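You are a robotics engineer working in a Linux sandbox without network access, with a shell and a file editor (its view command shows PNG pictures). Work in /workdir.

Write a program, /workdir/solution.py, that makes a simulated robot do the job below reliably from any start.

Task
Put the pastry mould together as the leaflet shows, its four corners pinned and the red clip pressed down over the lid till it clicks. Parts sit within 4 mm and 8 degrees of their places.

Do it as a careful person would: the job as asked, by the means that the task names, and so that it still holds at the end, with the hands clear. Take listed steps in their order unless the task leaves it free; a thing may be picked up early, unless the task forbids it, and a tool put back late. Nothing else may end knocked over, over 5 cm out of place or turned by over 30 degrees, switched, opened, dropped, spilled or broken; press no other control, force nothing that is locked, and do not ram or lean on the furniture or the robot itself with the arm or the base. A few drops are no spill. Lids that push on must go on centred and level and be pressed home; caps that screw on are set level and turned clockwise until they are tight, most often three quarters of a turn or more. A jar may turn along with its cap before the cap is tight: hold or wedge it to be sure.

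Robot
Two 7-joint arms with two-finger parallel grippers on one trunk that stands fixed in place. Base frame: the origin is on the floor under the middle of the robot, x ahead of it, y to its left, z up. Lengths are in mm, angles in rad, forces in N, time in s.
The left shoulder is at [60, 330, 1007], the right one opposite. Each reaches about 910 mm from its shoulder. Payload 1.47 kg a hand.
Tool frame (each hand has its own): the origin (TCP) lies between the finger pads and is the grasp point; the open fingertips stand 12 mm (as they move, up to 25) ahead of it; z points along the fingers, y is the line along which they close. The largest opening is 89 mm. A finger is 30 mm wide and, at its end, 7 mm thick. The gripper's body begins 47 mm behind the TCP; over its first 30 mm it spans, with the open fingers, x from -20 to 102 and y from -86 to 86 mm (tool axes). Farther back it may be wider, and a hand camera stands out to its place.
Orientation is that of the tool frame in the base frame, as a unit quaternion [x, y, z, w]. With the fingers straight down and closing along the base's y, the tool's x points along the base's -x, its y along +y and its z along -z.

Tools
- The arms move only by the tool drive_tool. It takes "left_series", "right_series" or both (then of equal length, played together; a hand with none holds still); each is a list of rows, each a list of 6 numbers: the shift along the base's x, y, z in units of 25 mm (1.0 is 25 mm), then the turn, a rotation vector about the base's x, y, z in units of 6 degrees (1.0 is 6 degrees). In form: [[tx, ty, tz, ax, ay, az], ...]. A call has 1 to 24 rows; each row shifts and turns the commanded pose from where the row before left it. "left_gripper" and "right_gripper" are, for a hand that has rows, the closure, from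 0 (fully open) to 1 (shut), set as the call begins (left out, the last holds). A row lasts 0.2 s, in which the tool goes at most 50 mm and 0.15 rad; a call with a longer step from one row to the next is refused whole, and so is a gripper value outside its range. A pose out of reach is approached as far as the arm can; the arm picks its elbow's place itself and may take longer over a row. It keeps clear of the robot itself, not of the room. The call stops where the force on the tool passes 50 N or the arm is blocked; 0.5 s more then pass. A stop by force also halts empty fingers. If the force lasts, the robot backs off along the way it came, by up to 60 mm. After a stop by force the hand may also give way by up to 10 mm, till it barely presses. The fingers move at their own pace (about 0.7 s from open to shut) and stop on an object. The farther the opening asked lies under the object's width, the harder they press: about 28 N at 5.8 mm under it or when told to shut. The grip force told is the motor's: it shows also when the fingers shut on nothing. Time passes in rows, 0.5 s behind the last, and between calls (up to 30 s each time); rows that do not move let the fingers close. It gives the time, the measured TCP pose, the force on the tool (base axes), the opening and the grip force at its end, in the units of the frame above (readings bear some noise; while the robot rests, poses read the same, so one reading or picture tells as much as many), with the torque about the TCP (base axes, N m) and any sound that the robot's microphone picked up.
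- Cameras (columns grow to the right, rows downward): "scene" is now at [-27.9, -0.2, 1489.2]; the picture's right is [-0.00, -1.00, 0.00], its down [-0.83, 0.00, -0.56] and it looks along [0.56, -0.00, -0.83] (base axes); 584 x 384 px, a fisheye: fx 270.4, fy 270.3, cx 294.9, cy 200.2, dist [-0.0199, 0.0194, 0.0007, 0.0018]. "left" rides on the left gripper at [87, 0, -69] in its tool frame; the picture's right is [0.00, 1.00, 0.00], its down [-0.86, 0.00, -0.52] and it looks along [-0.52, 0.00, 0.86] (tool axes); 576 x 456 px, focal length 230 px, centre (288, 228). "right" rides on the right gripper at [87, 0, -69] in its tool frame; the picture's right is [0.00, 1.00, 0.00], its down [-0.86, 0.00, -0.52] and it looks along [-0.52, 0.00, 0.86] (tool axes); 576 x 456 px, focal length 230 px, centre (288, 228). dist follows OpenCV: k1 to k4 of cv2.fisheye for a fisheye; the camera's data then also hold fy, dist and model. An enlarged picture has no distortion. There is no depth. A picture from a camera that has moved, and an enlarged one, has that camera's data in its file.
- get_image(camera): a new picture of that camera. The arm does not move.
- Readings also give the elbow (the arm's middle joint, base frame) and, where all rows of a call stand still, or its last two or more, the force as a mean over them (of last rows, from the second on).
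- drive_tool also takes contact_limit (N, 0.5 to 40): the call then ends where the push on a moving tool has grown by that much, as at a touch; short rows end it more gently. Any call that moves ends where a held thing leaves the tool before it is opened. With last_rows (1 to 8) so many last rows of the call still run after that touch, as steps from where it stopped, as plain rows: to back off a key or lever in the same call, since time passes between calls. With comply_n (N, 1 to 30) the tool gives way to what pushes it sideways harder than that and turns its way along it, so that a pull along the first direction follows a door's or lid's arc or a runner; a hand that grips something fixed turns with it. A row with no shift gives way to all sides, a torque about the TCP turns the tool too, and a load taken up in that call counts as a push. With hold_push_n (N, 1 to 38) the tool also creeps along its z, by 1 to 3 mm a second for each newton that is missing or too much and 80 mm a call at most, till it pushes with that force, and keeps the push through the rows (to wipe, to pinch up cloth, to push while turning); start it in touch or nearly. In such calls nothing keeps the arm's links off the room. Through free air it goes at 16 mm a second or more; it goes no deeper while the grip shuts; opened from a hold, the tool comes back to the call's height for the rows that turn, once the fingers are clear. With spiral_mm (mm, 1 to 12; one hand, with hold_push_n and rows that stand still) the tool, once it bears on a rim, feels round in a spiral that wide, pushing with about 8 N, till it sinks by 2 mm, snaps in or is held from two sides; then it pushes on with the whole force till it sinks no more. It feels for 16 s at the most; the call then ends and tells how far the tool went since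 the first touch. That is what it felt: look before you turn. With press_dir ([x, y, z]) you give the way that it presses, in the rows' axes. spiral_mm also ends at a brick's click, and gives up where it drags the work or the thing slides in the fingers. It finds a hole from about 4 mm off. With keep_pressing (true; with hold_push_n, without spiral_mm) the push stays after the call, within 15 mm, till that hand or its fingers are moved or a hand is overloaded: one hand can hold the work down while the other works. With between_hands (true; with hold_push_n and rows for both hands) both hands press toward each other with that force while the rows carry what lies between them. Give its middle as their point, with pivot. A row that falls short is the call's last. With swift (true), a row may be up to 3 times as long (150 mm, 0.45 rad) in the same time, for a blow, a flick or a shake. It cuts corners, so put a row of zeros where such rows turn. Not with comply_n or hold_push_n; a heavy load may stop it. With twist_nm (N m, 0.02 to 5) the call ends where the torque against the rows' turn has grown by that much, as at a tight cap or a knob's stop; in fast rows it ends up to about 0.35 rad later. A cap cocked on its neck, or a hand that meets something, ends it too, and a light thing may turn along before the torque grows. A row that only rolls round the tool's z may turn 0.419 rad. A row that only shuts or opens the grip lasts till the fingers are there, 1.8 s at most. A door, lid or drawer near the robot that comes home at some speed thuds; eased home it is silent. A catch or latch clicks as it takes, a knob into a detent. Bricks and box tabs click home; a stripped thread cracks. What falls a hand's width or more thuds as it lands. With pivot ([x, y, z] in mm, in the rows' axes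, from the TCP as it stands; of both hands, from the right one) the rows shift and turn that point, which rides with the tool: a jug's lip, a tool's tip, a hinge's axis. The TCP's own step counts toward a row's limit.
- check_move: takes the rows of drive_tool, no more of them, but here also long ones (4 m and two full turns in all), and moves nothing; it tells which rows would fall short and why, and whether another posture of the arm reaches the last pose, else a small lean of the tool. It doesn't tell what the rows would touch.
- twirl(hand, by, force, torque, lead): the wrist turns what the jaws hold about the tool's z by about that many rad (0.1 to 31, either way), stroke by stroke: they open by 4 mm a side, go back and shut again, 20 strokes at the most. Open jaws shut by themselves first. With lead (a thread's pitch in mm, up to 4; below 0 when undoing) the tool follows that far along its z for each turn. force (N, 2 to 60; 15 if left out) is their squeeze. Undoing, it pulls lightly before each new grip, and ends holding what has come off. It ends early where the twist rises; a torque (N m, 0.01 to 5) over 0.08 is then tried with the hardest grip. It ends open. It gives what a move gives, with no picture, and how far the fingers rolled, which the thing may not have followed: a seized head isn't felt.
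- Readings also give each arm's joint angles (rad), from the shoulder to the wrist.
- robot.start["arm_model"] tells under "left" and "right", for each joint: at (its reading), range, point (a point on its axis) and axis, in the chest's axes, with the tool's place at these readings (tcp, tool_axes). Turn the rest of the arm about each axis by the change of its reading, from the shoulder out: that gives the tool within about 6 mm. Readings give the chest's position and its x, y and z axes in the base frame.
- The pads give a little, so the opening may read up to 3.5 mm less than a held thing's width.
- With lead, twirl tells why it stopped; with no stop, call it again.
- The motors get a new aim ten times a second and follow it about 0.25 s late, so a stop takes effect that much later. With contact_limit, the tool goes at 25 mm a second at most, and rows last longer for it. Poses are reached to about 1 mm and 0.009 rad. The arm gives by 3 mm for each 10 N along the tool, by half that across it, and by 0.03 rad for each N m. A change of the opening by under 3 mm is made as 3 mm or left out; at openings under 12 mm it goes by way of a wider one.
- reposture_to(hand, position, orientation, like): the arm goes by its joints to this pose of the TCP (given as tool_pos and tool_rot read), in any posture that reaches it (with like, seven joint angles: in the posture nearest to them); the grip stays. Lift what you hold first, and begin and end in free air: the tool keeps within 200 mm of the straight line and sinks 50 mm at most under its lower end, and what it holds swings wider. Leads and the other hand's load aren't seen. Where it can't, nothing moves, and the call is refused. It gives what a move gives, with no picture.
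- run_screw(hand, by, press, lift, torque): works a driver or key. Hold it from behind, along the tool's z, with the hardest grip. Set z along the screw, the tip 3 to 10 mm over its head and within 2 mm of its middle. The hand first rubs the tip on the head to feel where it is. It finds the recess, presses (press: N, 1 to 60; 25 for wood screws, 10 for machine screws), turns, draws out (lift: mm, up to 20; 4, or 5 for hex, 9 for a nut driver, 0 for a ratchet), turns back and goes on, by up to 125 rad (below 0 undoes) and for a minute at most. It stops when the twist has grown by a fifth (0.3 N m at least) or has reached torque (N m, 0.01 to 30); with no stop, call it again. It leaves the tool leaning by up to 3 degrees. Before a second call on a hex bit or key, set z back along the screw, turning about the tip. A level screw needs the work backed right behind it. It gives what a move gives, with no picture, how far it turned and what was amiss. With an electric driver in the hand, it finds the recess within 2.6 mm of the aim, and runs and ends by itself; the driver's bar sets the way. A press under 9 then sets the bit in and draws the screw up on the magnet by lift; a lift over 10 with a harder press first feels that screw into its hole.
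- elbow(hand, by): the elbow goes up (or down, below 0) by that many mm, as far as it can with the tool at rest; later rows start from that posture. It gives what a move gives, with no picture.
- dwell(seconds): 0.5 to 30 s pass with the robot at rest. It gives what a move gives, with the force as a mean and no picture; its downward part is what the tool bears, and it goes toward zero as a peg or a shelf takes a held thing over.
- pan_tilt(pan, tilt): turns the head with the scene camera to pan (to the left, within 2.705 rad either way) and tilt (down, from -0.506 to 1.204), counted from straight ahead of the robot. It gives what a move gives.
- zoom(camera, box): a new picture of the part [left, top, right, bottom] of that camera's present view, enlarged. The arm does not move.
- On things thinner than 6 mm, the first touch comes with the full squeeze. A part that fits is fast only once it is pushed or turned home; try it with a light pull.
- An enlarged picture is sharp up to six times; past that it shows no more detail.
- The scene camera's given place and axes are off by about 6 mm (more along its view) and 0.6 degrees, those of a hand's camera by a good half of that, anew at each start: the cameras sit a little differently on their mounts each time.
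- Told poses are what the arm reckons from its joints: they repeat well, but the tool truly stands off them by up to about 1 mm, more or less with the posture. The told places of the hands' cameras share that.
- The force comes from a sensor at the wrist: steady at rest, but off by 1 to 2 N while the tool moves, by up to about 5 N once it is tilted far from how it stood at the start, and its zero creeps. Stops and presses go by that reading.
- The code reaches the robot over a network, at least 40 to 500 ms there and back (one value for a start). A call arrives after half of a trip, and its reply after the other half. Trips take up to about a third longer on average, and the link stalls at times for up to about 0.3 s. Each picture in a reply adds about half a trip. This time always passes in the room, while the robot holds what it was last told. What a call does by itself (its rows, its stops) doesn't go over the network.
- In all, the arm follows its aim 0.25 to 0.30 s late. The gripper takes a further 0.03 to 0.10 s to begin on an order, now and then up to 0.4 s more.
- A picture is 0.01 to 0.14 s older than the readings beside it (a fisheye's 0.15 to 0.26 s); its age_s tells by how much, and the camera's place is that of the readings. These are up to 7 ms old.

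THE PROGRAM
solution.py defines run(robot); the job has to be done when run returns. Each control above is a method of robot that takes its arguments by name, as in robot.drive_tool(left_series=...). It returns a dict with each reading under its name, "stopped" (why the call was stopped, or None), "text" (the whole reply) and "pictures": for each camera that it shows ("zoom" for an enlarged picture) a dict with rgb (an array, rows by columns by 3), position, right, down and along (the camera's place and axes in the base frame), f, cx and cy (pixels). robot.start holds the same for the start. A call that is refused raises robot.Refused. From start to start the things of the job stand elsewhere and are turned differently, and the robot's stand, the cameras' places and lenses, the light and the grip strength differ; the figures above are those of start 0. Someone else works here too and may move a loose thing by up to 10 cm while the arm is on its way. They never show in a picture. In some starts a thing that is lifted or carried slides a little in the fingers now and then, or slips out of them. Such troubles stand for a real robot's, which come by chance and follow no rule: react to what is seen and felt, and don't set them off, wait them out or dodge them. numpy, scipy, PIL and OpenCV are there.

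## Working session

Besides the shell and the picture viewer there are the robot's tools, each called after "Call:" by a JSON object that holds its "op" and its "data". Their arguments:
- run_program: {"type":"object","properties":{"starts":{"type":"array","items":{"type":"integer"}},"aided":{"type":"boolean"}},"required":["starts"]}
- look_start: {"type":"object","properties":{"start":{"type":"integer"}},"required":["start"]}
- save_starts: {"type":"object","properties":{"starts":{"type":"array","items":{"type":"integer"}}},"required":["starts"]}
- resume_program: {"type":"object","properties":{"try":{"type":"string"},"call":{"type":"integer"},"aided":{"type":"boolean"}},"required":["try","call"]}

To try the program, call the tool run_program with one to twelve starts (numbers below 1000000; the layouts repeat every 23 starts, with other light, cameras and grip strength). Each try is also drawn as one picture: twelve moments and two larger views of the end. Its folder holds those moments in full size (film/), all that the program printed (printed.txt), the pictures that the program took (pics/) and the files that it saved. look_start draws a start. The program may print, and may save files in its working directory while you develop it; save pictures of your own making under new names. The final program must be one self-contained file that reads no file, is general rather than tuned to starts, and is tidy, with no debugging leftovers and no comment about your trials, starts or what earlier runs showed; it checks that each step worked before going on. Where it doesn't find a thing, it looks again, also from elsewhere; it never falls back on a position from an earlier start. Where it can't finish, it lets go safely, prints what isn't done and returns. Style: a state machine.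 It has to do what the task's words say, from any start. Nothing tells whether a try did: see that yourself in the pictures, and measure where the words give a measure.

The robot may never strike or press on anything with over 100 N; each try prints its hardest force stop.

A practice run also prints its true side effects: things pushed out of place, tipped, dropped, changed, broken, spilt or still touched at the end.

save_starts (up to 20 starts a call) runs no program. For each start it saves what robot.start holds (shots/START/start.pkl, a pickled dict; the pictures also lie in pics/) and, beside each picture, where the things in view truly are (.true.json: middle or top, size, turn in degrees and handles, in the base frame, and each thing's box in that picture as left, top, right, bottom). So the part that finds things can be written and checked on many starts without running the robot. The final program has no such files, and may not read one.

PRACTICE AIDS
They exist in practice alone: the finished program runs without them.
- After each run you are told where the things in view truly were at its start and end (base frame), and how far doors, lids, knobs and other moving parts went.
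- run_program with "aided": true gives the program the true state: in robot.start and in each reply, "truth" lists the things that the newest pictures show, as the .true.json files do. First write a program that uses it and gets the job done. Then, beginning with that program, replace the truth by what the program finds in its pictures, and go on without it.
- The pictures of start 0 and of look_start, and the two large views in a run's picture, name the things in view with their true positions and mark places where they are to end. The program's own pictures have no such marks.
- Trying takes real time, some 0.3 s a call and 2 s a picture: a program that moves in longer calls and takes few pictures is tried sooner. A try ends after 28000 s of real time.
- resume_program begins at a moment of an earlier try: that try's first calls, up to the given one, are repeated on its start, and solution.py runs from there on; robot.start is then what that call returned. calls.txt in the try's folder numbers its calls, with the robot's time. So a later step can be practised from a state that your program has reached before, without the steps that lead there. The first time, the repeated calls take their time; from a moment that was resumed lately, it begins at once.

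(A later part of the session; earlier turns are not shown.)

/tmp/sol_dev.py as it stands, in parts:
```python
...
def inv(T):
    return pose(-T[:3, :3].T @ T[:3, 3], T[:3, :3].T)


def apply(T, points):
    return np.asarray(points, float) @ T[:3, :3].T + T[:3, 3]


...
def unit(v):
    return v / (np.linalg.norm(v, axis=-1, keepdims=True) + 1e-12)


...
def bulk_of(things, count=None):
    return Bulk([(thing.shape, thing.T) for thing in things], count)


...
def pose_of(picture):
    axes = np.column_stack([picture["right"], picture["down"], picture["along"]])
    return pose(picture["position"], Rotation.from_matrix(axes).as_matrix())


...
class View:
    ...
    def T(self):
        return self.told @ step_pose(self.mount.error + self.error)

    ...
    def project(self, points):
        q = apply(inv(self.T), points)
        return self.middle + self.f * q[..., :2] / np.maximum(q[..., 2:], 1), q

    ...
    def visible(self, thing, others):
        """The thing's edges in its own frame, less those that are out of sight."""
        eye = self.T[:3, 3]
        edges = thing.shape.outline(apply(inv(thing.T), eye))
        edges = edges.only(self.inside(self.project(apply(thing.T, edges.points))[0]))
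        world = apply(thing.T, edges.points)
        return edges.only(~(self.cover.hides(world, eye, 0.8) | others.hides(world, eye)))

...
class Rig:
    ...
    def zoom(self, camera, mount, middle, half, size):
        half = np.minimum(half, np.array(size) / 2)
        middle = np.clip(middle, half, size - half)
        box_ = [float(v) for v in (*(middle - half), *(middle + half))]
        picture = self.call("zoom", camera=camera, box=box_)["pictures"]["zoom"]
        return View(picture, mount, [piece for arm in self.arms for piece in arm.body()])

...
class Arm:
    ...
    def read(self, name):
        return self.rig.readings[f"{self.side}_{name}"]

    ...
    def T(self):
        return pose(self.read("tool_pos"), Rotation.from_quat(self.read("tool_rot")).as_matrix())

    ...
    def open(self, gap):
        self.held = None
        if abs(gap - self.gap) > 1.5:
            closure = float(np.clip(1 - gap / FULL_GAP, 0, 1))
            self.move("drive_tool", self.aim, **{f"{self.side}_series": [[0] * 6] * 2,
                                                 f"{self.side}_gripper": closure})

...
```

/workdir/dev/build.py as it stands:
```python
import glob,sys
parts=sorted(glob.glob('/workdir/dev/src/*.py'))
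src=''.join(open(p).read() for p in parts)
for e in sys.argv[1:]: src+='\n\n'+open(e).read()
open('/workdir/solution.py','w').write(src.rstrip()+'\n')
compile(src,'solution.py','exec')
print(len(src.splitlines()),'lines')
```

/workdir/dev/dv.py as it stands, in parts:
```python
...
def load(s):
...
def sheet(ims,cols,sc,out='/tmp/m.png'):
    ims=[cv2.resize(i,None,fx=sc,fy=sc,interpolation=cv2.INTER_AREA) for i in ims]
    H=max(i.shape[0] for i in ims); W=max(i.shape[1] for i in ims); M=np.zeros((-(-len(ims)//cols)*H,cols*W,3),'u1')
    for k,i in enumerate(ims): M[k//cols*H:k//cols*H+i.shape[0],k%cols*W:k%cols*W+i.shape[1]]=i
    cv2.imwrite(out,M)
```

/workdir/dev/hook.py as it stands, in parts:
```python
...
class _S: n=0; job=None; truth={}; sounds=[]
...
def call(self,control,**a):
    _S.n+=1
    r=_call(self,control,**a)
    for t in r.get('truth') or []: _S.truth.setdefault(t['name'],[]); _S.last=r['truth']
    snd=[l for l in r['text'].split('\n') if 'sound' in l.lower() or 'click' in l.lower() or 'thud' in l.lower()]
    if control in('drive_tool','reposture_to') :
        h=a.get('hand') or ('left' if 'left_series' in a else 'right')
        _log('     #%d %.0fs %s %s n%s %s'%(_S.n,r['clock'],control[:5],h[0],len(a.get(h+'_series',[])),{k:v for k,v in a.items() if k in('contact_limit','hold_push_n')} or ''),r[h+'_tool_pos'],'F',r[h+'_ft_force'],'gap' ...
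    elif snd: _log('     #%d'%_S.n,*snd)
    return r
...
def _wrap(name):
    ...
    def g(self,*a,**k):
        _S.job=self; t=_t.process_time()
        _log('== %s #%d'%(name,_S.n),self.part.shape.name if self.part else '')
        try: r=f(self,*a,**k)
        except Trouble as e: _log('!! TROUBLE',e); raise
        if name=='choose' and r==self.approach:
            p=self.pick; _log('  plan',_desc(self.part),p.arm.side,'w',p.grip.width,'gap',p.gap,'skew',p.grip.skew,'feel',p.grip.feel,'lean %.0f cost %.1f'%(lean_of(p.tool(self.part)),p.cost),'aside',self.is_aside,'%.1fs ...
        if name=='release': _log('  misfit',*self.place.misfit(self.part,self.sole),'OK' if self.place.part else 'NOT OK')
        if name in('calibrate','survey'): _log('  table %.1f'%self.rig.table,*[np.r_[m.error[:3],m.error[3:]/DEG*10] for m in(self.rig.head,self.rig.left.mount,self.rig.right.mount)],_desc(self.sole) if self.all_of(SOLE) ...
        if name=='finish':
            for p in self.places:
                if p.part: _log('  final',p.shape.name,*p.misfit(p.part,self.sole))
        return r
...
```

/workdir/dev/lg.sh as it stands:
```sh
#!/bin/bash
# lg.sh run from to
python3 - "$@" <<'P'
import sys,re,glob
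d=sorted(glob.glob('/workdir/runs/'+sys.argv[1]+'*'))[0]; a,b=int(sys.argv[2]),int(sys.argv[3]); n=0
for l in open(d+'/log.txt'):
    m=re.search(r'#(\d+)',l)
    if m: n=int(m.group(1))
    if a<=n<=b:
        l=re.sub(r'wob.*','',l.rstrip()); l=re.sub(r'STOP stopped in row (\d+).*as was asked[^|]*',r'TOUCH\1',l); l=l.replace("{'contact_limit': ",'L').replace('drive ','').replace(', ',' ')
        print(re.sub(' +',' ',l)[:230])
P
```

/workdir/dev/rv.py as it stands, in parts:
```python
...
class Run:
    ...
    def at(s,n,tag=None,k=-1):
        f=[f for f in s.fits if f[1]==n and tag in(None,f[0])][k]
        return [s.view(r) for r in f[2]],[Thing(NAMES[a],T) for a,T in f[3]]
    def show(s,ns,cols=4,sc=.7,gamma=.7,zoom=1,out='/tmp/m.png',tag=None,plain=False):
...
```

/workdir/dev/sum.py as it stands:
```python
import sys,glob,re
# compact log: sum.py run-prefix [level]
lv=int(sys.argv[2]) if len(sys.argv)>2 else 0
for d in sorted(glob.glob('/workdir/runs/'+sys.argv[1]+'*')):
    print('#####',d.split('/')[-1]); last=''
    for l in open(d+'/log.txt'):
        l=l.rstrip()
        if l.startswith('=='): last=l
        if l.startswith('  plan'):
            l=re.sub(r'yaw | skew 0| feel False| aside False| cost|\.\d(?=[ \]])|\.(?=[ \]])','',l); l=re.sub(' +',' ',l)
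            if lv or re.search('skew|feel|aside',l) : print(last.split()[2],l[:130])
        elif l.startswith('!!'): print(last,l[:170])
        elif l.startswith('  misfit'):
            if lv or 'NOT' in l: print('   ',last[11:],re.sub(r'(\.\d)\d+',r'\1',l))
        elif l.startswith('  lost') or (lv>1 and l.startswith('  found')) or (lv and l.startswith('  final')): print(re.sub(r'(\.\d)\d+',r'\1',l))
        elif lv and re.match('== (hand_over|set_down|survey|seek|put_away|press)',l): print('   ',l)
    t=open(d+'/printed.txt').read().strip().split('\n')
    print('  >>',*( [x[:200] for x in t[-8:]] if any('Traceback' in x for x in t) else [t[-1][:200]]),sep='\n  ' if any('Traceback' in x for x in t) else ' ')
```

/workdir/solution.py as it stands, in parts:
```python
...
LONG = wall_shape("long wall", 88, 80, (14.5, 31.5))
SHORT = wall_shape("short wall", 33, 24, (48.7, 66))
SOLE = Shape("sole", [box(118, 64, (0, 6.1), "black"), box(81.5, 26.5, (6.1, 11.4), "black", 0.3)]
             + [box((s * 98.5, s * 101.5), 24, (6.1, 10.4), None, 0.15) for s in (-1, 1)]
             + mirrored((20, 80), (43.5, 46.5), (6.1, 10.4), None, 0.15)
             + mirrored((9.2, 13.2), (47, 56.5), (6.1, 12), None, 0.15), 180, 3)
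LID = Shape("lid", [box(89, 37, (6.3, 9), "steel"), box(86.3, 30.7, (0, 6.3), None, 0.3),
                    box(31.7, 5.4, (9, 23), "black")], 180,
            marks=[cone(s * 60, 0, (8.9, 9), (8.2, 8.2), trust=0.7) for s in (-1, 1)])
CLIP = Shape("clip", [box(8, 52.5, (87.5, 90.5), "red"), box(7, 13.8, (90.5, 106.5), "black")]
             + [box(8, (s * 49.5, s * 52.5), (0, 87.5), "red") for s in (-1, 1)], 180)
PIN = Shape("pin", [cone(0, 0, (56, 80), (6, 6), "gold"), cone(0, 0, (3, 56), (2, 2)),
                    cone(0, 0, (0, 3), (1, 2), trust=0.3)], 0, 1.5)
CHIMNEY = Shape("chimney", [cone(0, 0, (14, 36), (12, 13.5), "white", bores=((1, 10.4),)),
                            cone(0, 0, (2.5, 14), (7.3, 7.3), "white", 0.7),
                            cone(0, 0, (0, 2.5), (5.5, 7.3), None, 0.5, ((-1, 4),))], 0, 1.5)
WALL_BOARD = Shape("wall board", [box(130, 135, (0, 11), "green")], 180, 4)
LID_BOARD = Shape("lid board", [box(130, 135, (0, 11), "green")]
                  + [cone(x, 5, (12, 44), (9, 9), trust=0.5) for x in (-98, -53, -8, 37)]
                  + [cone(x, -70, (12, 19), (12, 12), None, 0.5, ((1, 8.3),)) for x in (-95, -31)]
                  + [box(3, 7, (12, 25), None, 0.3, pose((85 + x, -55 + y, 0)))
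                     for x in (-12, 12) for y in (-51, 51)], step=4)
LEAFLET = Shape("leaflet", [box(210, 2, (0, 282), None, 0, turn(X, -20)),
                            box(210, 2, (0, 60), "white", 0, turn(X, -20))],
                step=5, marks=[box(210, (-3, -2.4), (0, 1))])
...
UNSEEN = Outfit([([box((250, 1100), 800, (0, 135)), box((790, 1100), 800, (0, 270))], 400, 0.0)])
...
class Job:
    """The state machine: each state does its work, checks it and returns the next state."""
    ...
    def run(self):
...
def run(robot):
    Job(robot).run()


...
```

View /tmp/m.png

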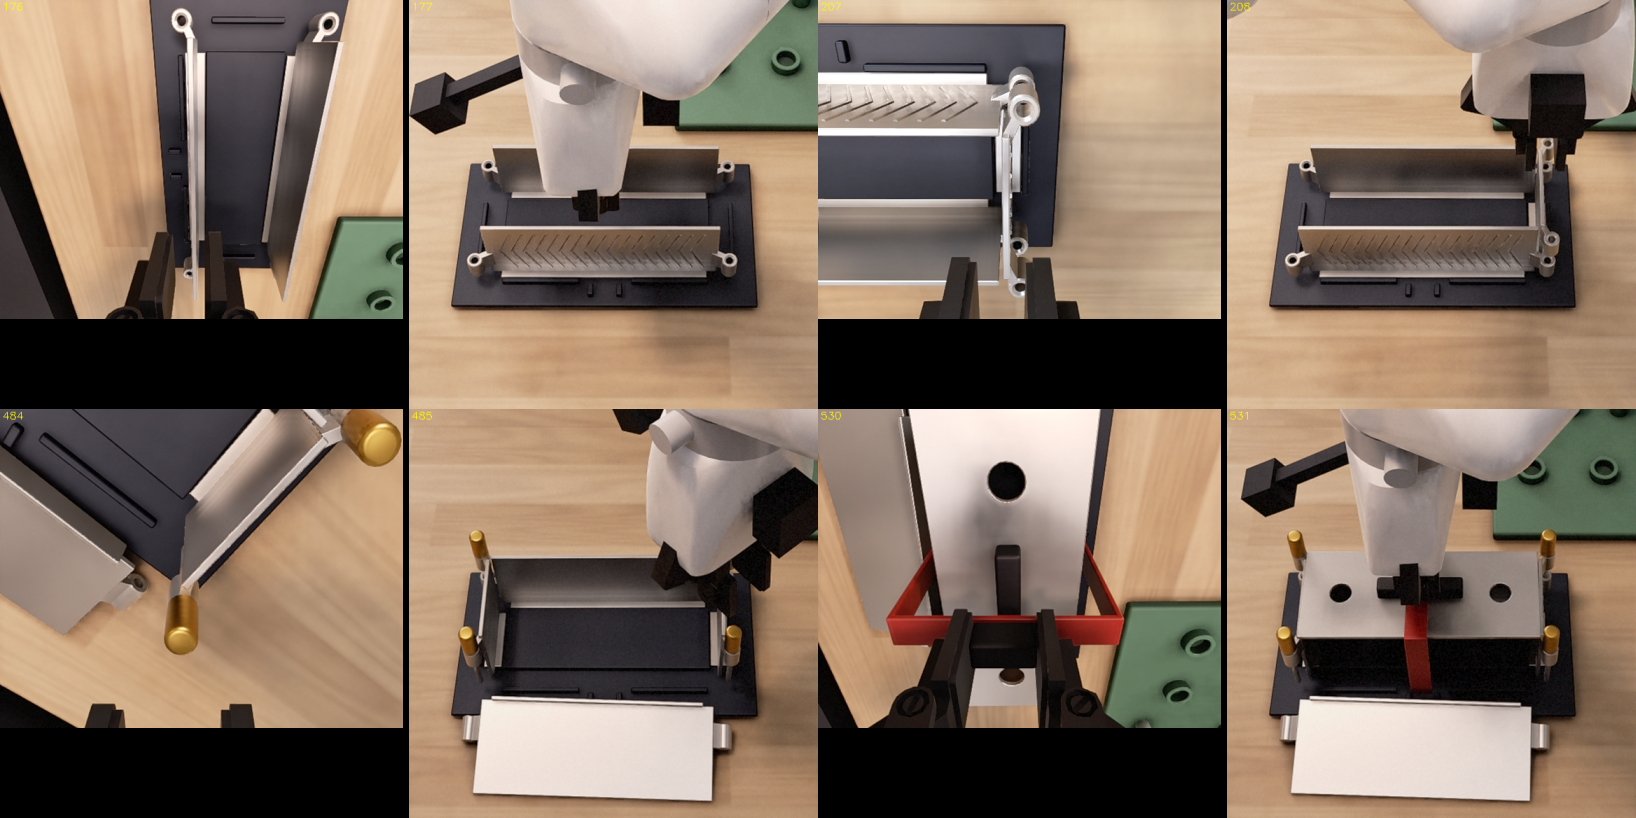

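```bash
cd /workdir && cat > /tmp/a.py <<'E'
exec(open('/workdir/dev/dv.py').read()); exec(open('/workdir/dev/rv.py').read())
R=Run('011_start10')
ims=[]
for f in R.fits:
    if 208<f[1]<490 and f[0] in('gauge','release'):
        for r in f[2]:
            if r[1]=='scene':
                im=cv2.imread(R.pic[r[0]]); cv2.putText(im,f[0][0]+str(r[0]),(3,44),0,1.6,(0,255,255),3); ims.append(im)
sheet(ims,9,.3)
E
python3 /tmp/a.py
```

```text
(no output)
```

View /tmp/m.png

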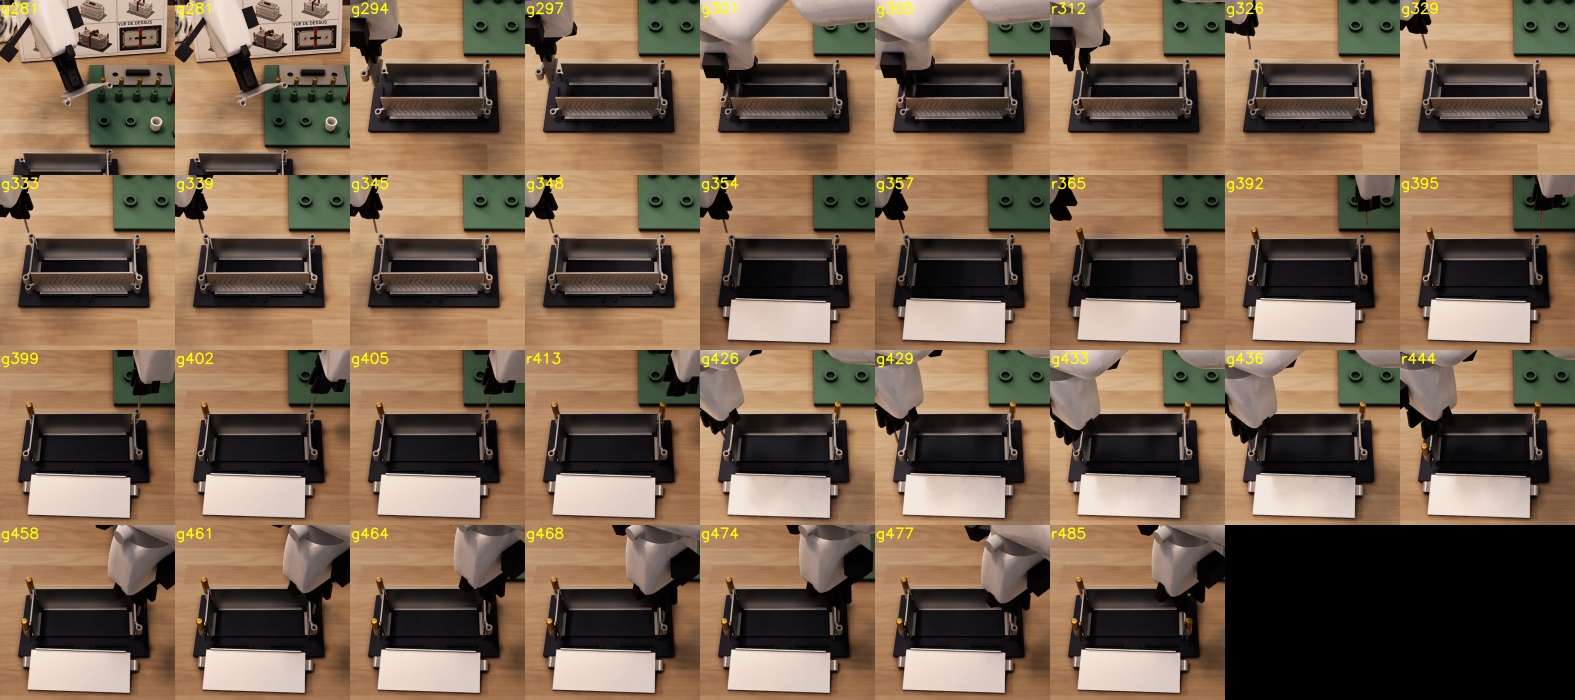

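```bash
cd /workdir && dev/lg.sh 011_start10 316 365; cat > /tmp/a.py <<'E'
exec(open('/workdir/dev/dv.py').read()); exec(open('/workdir/dev/rv.py').read())
R=Run('011_start10'); R.show([333,348,357],cols=3,sc=.9,plain=False)
E
python3 /tmp/a.py
```

```text
== grasp #317 pin
 #318 545s l n1 [615.3 -54.0 882.2] F [-0.8 0.2 0.3] gap 32.0
 #319 548s l n8 L5.0} [615.4 -50.5 844.3] F [-0.7 0.2 0.4] gap 32.0
 #320 550s l n4 L5.0} [615.2 -49.4 838.3] F [-0.6 0.0 0.3] gap 32.0
 #321 552s l n2 [615.2 -49.4 838.3] F [-0.5 0.1 0.4] gap 11.2
 #322 554s l n9 L25} [615.4 -48.9 882.9] F [-0.5 0.2 0.1] gap 11.2
== carry #322 pin
== insert #322 pin
 #323 555s l n2 [615.4 -49.2 931.2] F [-0.7 0.1 0.2] gap 11.2
 #324 559s repos l n0 [417.8 137.3 933.9] F [-0.5 0.2 0.2] gap 11.2
 gauge #326 d [-0.9 0.5 4.3] [-0.5 5.6 0. ] m 0.53 sole 0.60 [ 0.3 -0.4 86.1] 
 #327 561s l n2 L6} [418.9 142.6 938.1] F [-0.5 0.0 -0.1] gap 11.2
 gauge #329 d [-0.4 -0.1 0.1] [ 0.2 0. -0. ] m 0.54 sole 0.56 [-0.1 -0.4 90.7] 
 #330 563s l n1 L6} [418.7 142.5 938.0] F [-0.5 0.1 -0.1] gap 11.2
 #331 565s l n6 L5} [418.7 142.7 909.0] F [-0.4 0.2 -0.1] gap 11.2
 gauge #333 d [-0.3 -0.2 0.2] [-0.4 0.5 0. ] m 0.54 sole 0.54 [-0.3 -0.5 61.3] 
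 #334 567s l n1 L6} [419.8 143.6 909.2] F [-0.4 0.2 -0.2] gap 11.2
 #335 568s l n1 L6} [419.7 143.6 909.3] F [-0.5 0.2 -0.2] gap 11.2
 #336 570s l n11 L5.0} [420.8 143.3 898.9] F [-0.5 0.4 0.5] gap 11.2 TOUCH5
 #337 571s l n3 [418.5 143.5 909.4] F [-0.5 0.1 -0.2] gap 11.2
 gauge #339 d [ 1. -0.3 -0.3] [ 0.1 0.2 -0. ] m 0.54 sole 0.53 [-0.8 0.4 62. ] 
 #340 573s l n1 L6} [418.0 143.5 909.5] F [-0.5 0.3 -0.2] gap 11.2
 #341 574s l n1 L6} [418.0 143.5 909.5] F [-0.4 0.2 -0.3] gap 11.2
 #342 577s l n11 L5.0} [418.2 143.3 865.3] F [-0.7 0.3 1.1] gap 11.2 TOUCH11
 #343 580s l n9 [418.6 143.7 909.5] F [-0.4 0.4 -0.1] gap 11.2
 gauge #345 d [ 0.7 0.6 -0.4] [ 0.3 2.3 -0. ] m 0.51 sole 0.50 [-0.1 1.3 62.5] 
 #346 582s l n1 L6} [418.7 144.7 908.3] F [-0.6 0.2 -0.1] gap 11.2
 gauge #348 d [-0. -0.3 -0.1] [ 0.3 -0.5 -0. ] m 0.54 sole 0.51 [ 0. 0. 61.6] 
 #349 584s l n1 L6} [418.6 144.6 908.4] F [-0.8 0.2 -0.2] gap 11.2
 #350 585s l n1 L6} [417.8 145.4 908.3] F [-0.5 0.2 -0.2] gap 11.2
 #351 587s l n11 L5.0} [418.9 145.3 898.0] F [-0.6 0.3 0.2] gap 11.2 TOUCH5
 #352 588s l n3 [418.2 145.2 908.8] F [-0.9 0.2 -0.3] gap 11.2
 gauge #354 d [ 0.3 0.2 -0.6] [-0.7 2.1 0.1] m 0.51 sole 0.42 [ 1.4 2.2 62.6] 
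 #355 590s l n1 L6} [417.6 144.8 908.3] F [-0.5 0.4 -0.2] gap 11.2
 gauge #357 d [0. 0.2 0.7] [ 0.1 0.1 -0. ] m 0.50 sole 0.42 [ 0.6 0.1 61.7] 
 #358 593s l n1 L6} [416.6 144.3 909.5] F [-0.6 0.4 -0.2] gap 11.2
 #359 594s l n1 L6} [416.4 143.4 909.3] F [-0.4 0.3 -0.1] gap 11.2
 #360 597s l n11 L5.0} [416.6 143.7 854.9] F [-0.3 0.5 -0.3] gap 11.2
 #361 599s l n8 L5.0} [416.8 143.5 842.9] F [-0.3 0.2 0.0] gap 11.2
== release #361 pin
 #362 600s l n2 [416.8 143.5 842.9] F [-0.6 0.3 0.0] gap 22.4
 #363 602s l n6 [419.2 155.9 911.8] F [-0.5 0.3 0.2] gap 22.4
 misfit [ 0.5 -0.9 -1.9] 0.9494577161144698 OK
 merit 0.62
== choose #365 pin
 plan pin [616.4 -92.7 790.2] yaw -0.7 tilt 1.2 left w 12 gap 32 skew 0 feel False lean 1 cost 0.1 aside False 0.2s
== approach #365 pin
```

View /tmp/m.png

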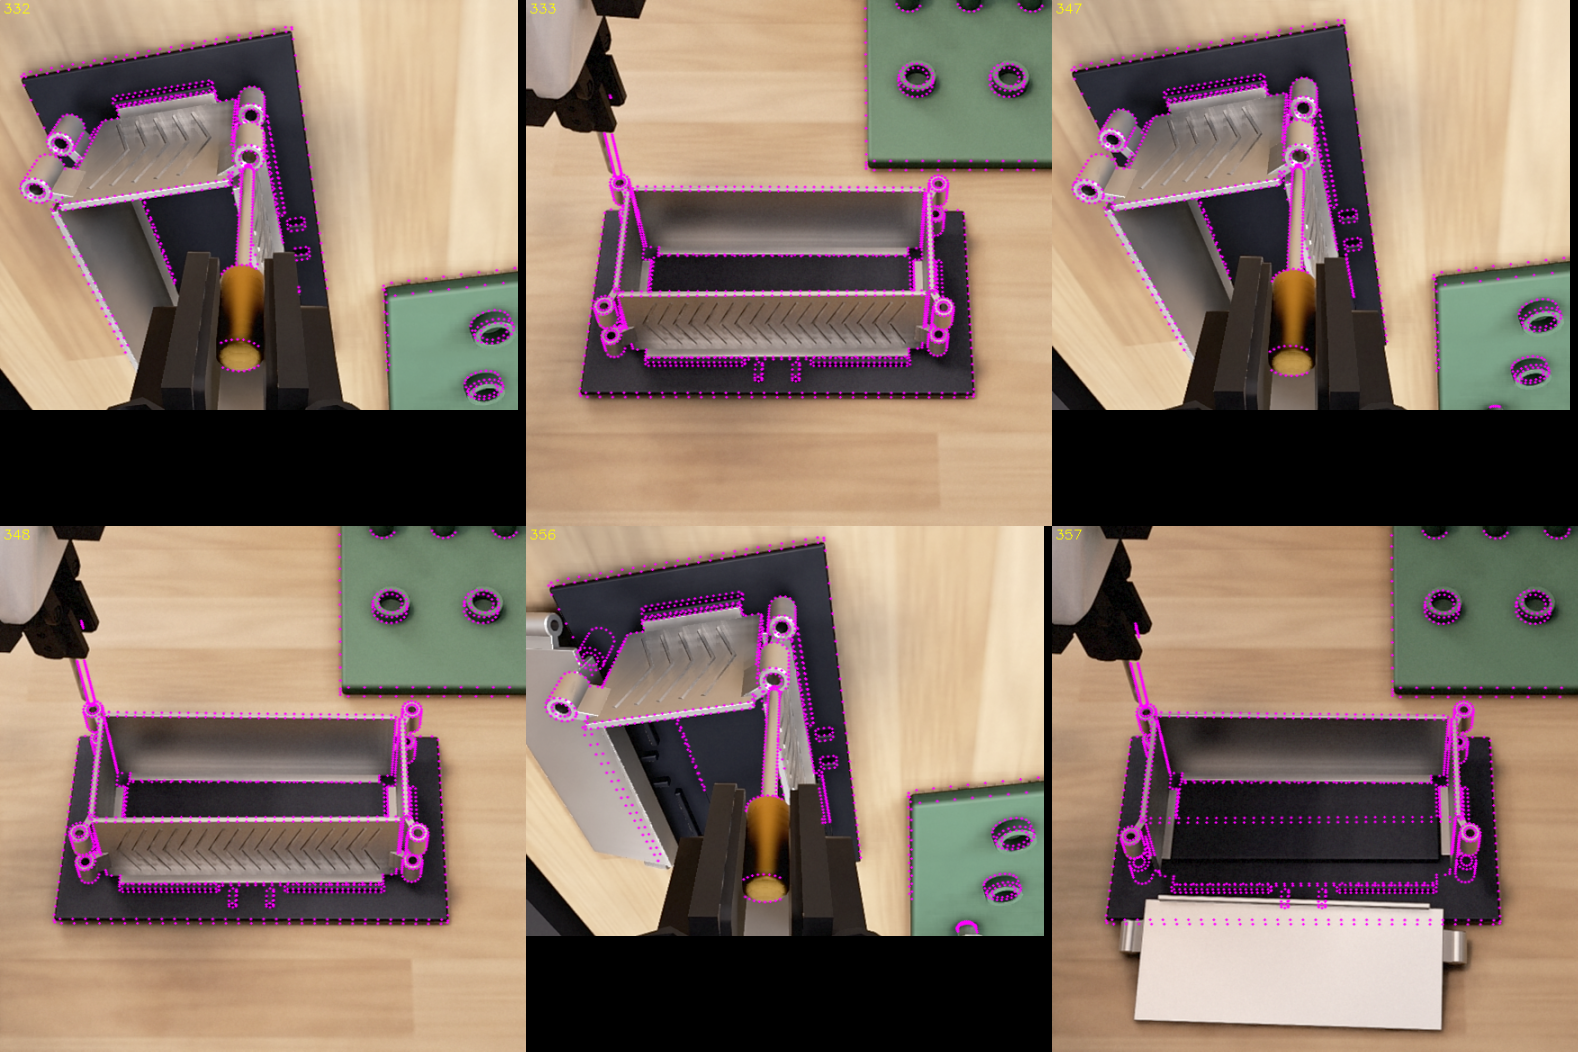

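```bash
cd /workdir && python3 - <<'E'
p='dev/hook.py'; s=open(p).read()
s=s.replace("""snd=[l for l in r['text'].split('\\n') if 'sound' in l.lower() or 'click' in l.lower() or 'thud' in l.lower()]""","""snd=['| '+l for l in r['text'].split('\\n') if 'heard' in l.lower() or 'sound' in l.lower()]""")
s=s.replace("('STOP '+r['stopped'][:150]) if r['stopped'] else ''","('TOUCH' if 'as was asked' in r['stopped'] else 'STOP '+r['stopped'][:150]) if r['stopped'] else ''")
s=s.replace("        _S.job=self; t=_t.process_time()\n","        _S.job=self; t=_t.process_time()\n        if name in _SAVE: _save(self,name)\n")
s+='''
import os as _os
_SAVE='choose approach grasp carry insert press release recover finish survey'.split()
_SH={s.name:s for s in (SOLE,LONG,SHORT,PIN,LID,CHIMNEY,CLIP,WALL_BOARD,LID_BOARD,LEAFLET)}; _SH['unseen']=UNSEEN
class _P(_pk.Pickler):
    def persistent_id(s,o):
        if o is _S.job.rig.robot: return 'robot'
        if isinstance(o,Shape): return o.name
        if o is UNSEEN: return 'unseen'
        if isinstance(o,np.ndarray) and o.ndim==3 and o.dtype==np.uint8: return 'img%d,%d'%o.shape[:2]
def _save(job,name):
    _os.makedirs('st',exist_ok=True)
    with open('st/%d_%s.pkl'%(_S.n,name),'wb') as f: _P(f).dump(job)
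def _load(path,robot):
    class U(_pk.Unpickler):
        def persistent_load(s,k):
            if k=='robot': return robot
            if k.startswith('img'): return np.zeros((*map(int,k[3:].split(',')),3),np.uint8)
            return _SH[k]
        def find_class(s,m,n): return globals()[n] if n in globals() and isinstance(globals()[n],type) and not m.startswith(('numpy','scipy')) else super().find_class(m,n)
    return U(open(path,'rb')).load()
def _resume(robot,path):
    job=_load(path,robot); n,name=_os.path.basename(path)[:-4].split('_',1); _S.n=int(n); _S.job=job
    for k,v in vars(Job.__new__(Job)).items(): job.__dict__.setdefault(k,v)
    job.rig.readings.update({k:v for k,v in robot.start.items() if k!='pictures'})
    return job,name
import sys as _sys, types as _ty
if __name__ not in _sys.modules: _sys.modules[__name__]=_ty.ModuleType(__name__)
_sys.modules[__name__].__dict__.update(globals())
'''
open(p,'w').write(s)
open('dev/resume.py','w').write('''#!/usr/bin/env python3
# resume.py run call state [extra files] -> builds solution.py that resumes from a saved state
import sys,glob,subprocess
d=sorted(glob.glob('/workdir/runs/'+sys.argv[1]+'*'))[0]
path='%s/st/%s_%s.pkl'%(d,sys.argv[2],sys.argv[3]); open(path)
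open('/tmp/_res.py','w').write("_PATH=%r\\ndef run(robot):\\n    job,name=_resume(robot,_PATH)\\n    job.begin=getattr(job,name)\\n    job.run()\\n"%path)
subprocess.run(['python3','/workdir/dev/build.py','/workdir/dev/hook.py','/tmp/_res.py',*sys.argv[4:]])
print(d.split('/')[-1],sys.argv[2])
''')
E
sed -i 's/l=re.sub(r.STOP stopped in row.*,r.TOUCH.1.,l); //' dev/lg.sh; cat dev/lg.sh | sed -n 8,10p
```

```text
    if m: n=int(m.group(1))
    if a<=n<=b:
        l=re.sub(r'wob.*','',l.rstrip()); l=l.replace("{'contact_limit': ",'L').replace('drive ','').replace(', ',' ')
```

```bash
cd /workdir && cat > solution.py <<'E'
import numpy as np, cv2
from scipy.spatial.transform import Rotation as R
np.set_printoptions(precision=1,suppress=True,linewidth=200)
def run(robot):
    L=open('log.txt','w')
    def log(*a): print(*a,file=L,flush=True)
    st=dict(robot.start); aim=np.array([418.7,142.7,909.0])
    def go(p,n=1,still=0,**k):
        nonlocal aim
        d=(np.array(p)-aim)/25/n
        r=robot.drive_tool(left_series=[[*d,0,0,0]]*n+[[0]*6]*still,**k); st.update(r); aim=np.array(p,float)
        return np.array(r['left_tool_pos']),np.array(r['left_ft_force'])
    ims=[]
    def pic(t):
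        a=robot.zoom(camera='left',box=[240,215,336,291])['pictures']['zoom']['rgb'][...,::-1].copy()
        b=robot.zoom(camera='scene',box=[205,215,302,312])['pictures']['zoom']['rgb'][...,::-1].copy()
        cv2.putText(a,t,(3,24),0,.8,(0,0,255),2); cv2.imwrite('e%02d_a.png'%len(ims),a); cv2.imwrite('e%02d_b.png'%len(ims),b); ims.append(1)
    c=np.array([419.0,143.2])
    for off in [(0,0),(0,1),(0,-1),(1,0),(-1,0),(0,1.8),(0,-1.8),(1.8,0),(-1.8,0),(0,2.6),(2.6,0)]:
        p,F0=go([*(c+off),906],2,3); row=[]
        if off==(0,0): pic('start')
        for z in range(904,894,-1):
            p,F=go([*(c+off),z],1,3); row.append('%d(%.1f,%.1f)%.1f'%(p[2].round()-903,*(p[:2]-c),(F-F0)[2]))
            if (F-F0)[2]>0.7: break
        log(off,*row); pic(str(off)+str(z-903))
        go([*(c+off),908],6)
    log(st['text'])
E
```

```text
(no output)
```

Call:
{"op": "resume_program", "data": {"try": "011_start10", "call": 333}}

```text
start 10: the program ran to its end; ended at 791 s after 156 calls; force stops 0; side effects: pm pin0 is still touched; picture: runs/012_start10/film.png
truly, at the start (base frame, mm): mould sole middle [602.0, 161.0, 746.0], turned -89.0 degrees; long mould wall middle [503.0, 565.0, 787.0], turned 47.0 degrees; short mould wall middle [620.0, 348.0, 787.0], turned -91.0 degrees; long mould wall middle [469.0, 403.0, 787.0], turned -9.0 degrees; short mould wall middle [636.0, 554.0, 787.0], turned -105.0 degrees; corner pin middle [615.0, -47.0, 792.0], turned -90.0 degrees; corner pin middle [615.0, -92.0, 792.0], turned -90.0 degrees; corner pin middle [615.0, -137.0, 792.0], turned -90.0 degrees; corner pin middle [615.0, -182.0, 792.0], turned -90.0 degrees; mould lid middle [698.0, -145.0, 763.0], turned -90.0 degrees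; pastry chimney middle [518.0, -172.0, 770.0], turned 157.0 degrees; pastry chimney middle [663.0, -292.0, 758.0], turned 95.0 degrees; lid clip middle [555.0, -230.0, 805.0], turned -90.0 degrees; mould wall board middle [588.0, 439.0, 746.0], turned -91.0 degrees
truly, at the end (base frame, mm): mould sole middle [376.0, 39.0, 746.0], turned 90.0 degrees; long mould wall middle [556.0, 271.0, 756.0], turned 73.0 degrees; short mould wall middle [704.0, 367.0, 758.0], turned -54.0 degrees; long mould wall middle [413.0, 38.0, 782.0], turned -90.0 degrees; short mould wall middle [375.0, -54.0, 782.0], turned 180.0 degrees; corner pin middle [421.0, 142.0, 864.0], turned 71.0 degrees; corner pin middle [615.0, -92.0, 792.0], turned -90.0 degrees; corner pin middle [615.0, -137.0, 792.0], turned -90.0 degrees; corner pin middle [615.0, -182.0, 792.0], turned -90.0 degrees; mould lid middle [698.0, -145.0, 763.0], turned -90.0 degrees; pastry chimney middle [518.0, -172.0, 770.0], turned 157.0 degrees; pastry chimney middle [663.0, -292.0, 758.0], turned 95.0 degrees; lid clip middle [555.0, -230.0, 805.0], turned -90.0 degrees; mould wall board middle [588.0, 439.0, 746.0], turned -91.0 degrees; mould lid board middle [610.0, -145.0, 762.0], turned -90.0 degrees
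```

```bash
cd /workdir && dev/lg.sh 011_start3 212 230; python3 - <<'E'
import json,glob,pickle,os
exec(open('/workdir/dev/dv.py').read()); exec(open('/workdir/dev/rv.py').read())
R=Run('011_start3')
for f in R.fits:
    if 210<f[1]<226:
        vs,ths=R.at(f[1]); pin=[t for t in ths if t.shape is PIN and t.T[2,3]>790][0]
        print(f[1],pin.T[:3,3],[ (v.cam, v.project(pin.T[:3,3])[0], v.f, v.middle) for v in vs], apply(inv(vs[0].told),pin.T[:3,3]))
p=json.load(open('/workdir/runs/011_start3/pics/005_scene.json'));print(p)
q=apply(inv(pose_of(p)),pin.T[:3,3]); a=math.atan2(math.hypot(*q[:2]),q[2]); print(np.array([p['cx'],p['cy']])+p['f']*a*unit(q[:2]))
print(json.load(open('/workdir/runs/011_start3/pics/000_right.json')))
E
```

```text
 gauge #212 d [-1. 1. 5.2] [-0.1 5.7 0. ] m 0.59 sole 0.53 [-0.5 0.9 85. ] 
 #213 321s r n2 L6} [418.6 -49.9 938.3] F [-0.2 0.3 -0.1] gap 11.2
 gauge #215 d [ 1. 0.3 -1.6] [ 0. 0.1 -0. ] m 0.56 sole 0.52 [-0.2 -0.6 91. ] 
 #216 323s r n1 L6} [418.9 -50.3 937.7] F [0.2 0.3 0.1] gap 11.2
 #217 325s r n6 L5} [418.9 -50.6 909.4] F [-0.2 0.2 -0.1] gap 11.2
 gauge #219 d [ 2. -0.5 -2.7] [-0. -0.4 0. ] m 0.54 sole 0.54 [-0.2 -2.4 64.5] 
 #220 326s r n1 L6} [419.1 -52.8 906.6] F [0.2 -0.1 -0.4] gap 11.2
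 gauge #222 d [ 0.2 0.5 -0. ] [-0.1 -0.1 0. ] m 0.52 sole 0.53 [-1. -0.5 61.8] 
 #223 328s r n1 L6} [418.4 -52.6 906.6] F [-0.2 0.4 -0.2] gap 11.2
 #224 329s r n1 L6} [418.5 -54.1 906.6] F [-0.1 0.3 -0.4] gap 11.2
 #225 332s r n11 L5.0} [418.7 -53.7 852.7] F [-0.3 0.4 0.0] gap 11.2
 #226 334s r n8 L5.0} [419.2 -52.7 844.7] F [0.0 -0.1 0.7] gap 11.2 STOP stopped in row 8 (right hand): the force on the tool changed by as much as was asked; the commanded pose now lies on the row's line as far along as t
== release #226 pin
 #227 335s r n2 [418.8 -53.0 844.4] F [-0.3 0.1 0.1] gap 22.4
 #228 337s r n6 [419.6 -46.3 914.1] F [-0.3 0.4 -0.2] gap 22.4
 misfit [-0.3 -0. 0. ] 1.022230704858246 OK
 merit 0.58
== choose #230 pin
 plan pin [ 613.8 -142.8 791.4] yaw 0.6 tilt 2.8 right w 12 gap 32 skew 0 feel False lean 3 cost 0.2 aside False 0.2s
== approach #230 pin
212 [419.95 -52.86 841.89] [('right', array([285.84, 175.29]), 555.8, array([291.7, 215.8])), ('scene', array([481.21, 153.48]), 1480.6, array([374. ,  50.1]))] [  0.13 -10.88 181.24]
215 [419.25 -55.28 847.65] [('right', array([282.82, 185.98]), 569.1, array([288.6, 228.1])), ('scene', array([486.52, 148.32]), 1480.6, array([374. ,  50.1]))] [  0.28 -11.02 179.97]
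219 [419.37 -53.63 821.22] [('right', array([281.85, 185.6 ]), 562.6, array([287.8, 227.9])), ('scene', array([480.69, 176.11]), 1480.6, array([374. ,  50.1]))] [  0.29 -10.96 176.24]
222 [420.25 -55.34 818.44] [('right', array([284.28, 187.93]), 551.4, array([289.7, 228.7])), ('scene', array([483.67, 177.62]), 1480.6, array([374. ,  50.1]))] [  0.41 -10.55 176.28]
{'position': [-22.7, -0.1, 1495.5], 'right': [-0.0013, -1.0, 0.0], 'down': [-0.7828, 0.001, -0.6223], 'along': [0.6223, -0.0008, -0.7828], 'f': 270.4, 'cx': 294.9, 'cy': 200.2, 'fy': 270.3, 'dist': [-0.0199, 0.0194, 0.0007, 0.0018], 'model': 'fisheye', 'age_s': 0.234}
[313.17 225.11]
{'position': [263.1, -605.7, 1163.3], 'right': [-0.0003, 1.0, -0.0009], 'down': [0.8554, 0.0008, 0.518], 'along': [0.518, -0.0006, -0.8554], 'f': 230.5, 'cx': 288.0, 'cy': 228.0, 'age_s': 0.018}
```

```bash
cd /workdir && cat >> dev/rv.py <<'E'
def crop(v,things,pt,half,size=400,gamma=.8,dots=True):
    c,q=v.project(np.array(pt,float)); h=v.f*half/q[2]; k=size/2/h
    M=np.array([[k,0,size/2-k*c[0]],[0,k,size/2-k*c[1]]])
    im=cv2.warpAffine((255*(v.rgb[...,::-1]/255.)**gamma).astype('u1'),M,(size,size),flags=cv2.INTER_CUBIC)
    for th in things if dots else ():
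        pts=v.visible(th,bulk_of([t for t in things if t is not th])).points
        for u,w in v.project(apply(th.T,pts))[0]@M[:,:2].T+M[:,2]: cv2.circle(im,(int(u*8),int(w*8)),8,(255,0,255),-1,cv2.LINE_AA,3)
    cv2.putText(im,str(getattr(v,'n','')),(3,14),0,.5,(0,255,255),1); return im
E
cat > /tmp/a.py <<'E'
exec(open('/workdir/dev/dv.py').read()); exec(open('/workdir/dev/rv.py').read())
R=Run('011_start3'); ims=[[],[]]
for n in (212,215,219,222):
    vs,ths=R.at(n); pin=[t for t in ths if t.shape is PIN and t.T[2,3]>790][0]
    for k,v in enumerate(vs): ims[k].append(crop(v,[t for t in ths if t.shape in (PIN,SHORT,LONG)],apply(pin.T,(0,0,20)),40))
sheet(ims[0]+ims[1],4,1)
E
python3 /tmp/a.py
```

```text
(no output)
```

View /tmp/m.png

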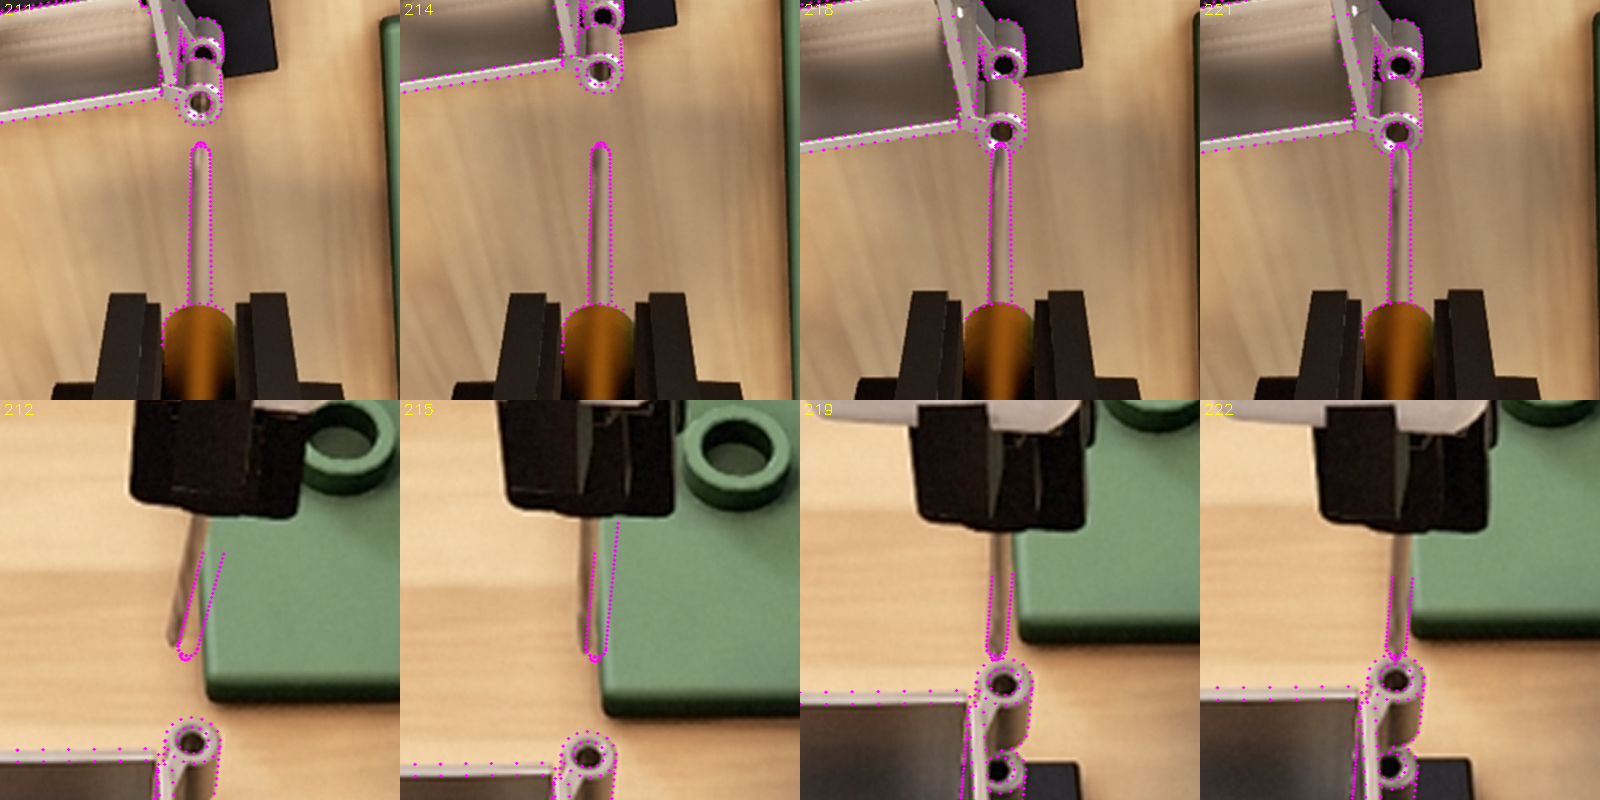

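```bash
cd /workdir && sed -i "s/aim=np.array(\[418.7,142.7,909.0\])/aim=np.array([419.1,-52.8,906.6])/; s/left_/right_/g; s/camera='left',box=\[240,215,336,291\]/camera='right',box=[240,176,336,252]/; s/box=\[205,215,302,312\]/box=[265,177,362,274]/; s/c=np.array(\[419.0,143.2\])/c=np.array([418.1,-53.3])/; s/906\],2,3/903],2,3/; s/range(904,894,-1)/range(901,891,-1)/; s/-903/-901/g; s/908\],6/905],6/" solution.py; grep -n "90[0-9]" solution.py
```

```text
7:    st=dict(robot.start); aim=np.array([419.1,-52.8,906.6])
20:        p,F0=go([*(c+off),903],2,3); row=[]
22:        for z in range(901,891,-1):
23:            p,F=go([*(c+off),z],1,3); row.append('%d(%.1f,%.1f)%.1f'%(p[2].round()-901,*(p[:2]-c),(F-F0)[2]))
25:        log(off,*row); pic(str(off)+str(z-901))
26:        go([*(c+off),905],6)
```

Call:
{"op": "resume_program", "data": {"try": "011_start3", "call": 222}}

```text
start 3: the program ran to its end; ended at 525 s after 150 calls; force stops 0; side effects: pm pin0 is still touched; picture: runs/013_start3/film.png
truly, at the start (base frame, mm): mould sole middle [590.0, 95.0, 746.0], turned -90.0 degrees; long mould wall middle [526.0, 484.0, 787.0], turned -91.0 degrees; short mould wall middle [533.0, 335.0, 787.0], turned 174.0 degrees; long mould wall middle [638.0, 382.0, 787.0], turned -90.0 degrees; short mould wall middle [564.0, 421.0, 787.0], turned 86.0 degrees; corner pin middle [615.0, -97.0, 792.0], turned -90.0 degrees; corner pin middle [615.0, -142.0, 792.0], turned -90.0 degrees; corner pin middle [615.0, -187.0, 792.0], turned -90.0 degrees; corner pin middle [615.0, -232.0, 792.0], turned -90.0 degrees; mould lid middle [698.0, -195.0, 763.0], turned -90.0 degrees; pastry chimney middle [611.0, -57.0, 758.0], turned 105.0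 degrees; pastry chimney middle [563.0, -162.0, 770.0], turned 136.0 degrees; lid clip middle [555.0, -280.0, 805.0], turned -90.0 degrees; mould wall board middle [619.0, 374.0, 746.0], turned -96.0 degrees
truly, at the end (base frame, mm): mould sole middle [376.0, 40.0, 746.0], turned 91.0 degrees; long mould wall middle [339.0, 40.0, 782.0], turned 90.0 degrees; short mould wall middle [377.0, 132.0, 782.0], turned 0.0 degrees; long mould wall middle [414.0, 40.0, 782.0], turned -90.0 degrees; short mould wall middle [378.0, -53.0, 782.0], turned -178.0 degrees; corner pin middle [420.0, -55.0, 860.0], turned 71.0 degrees; corner pin middle [615.0, -142.0, 792.0], turned -90.0 degrees; corner pin middle [615.0, -187.0, 792.0], turned -90.0 degrees; corner pin middle [615.0, -232.0, 792.0], turned -90.0 degrees; mould lid middle [698.0, -195.0, 763.0], turned -90.0 degrees; pastry chimney middle [611.0, -57.0, 758.0], turned 105.0 degrees; pastry chimney middle [563.0, -162.0, 770.0], turned 136.0 degrees; lid clip middle [555.0, -280.0, 805.0], turned -90.0 degrees; mould lid board middle [610.0, -195.0, 762.0], turned -90.0 degrees
```

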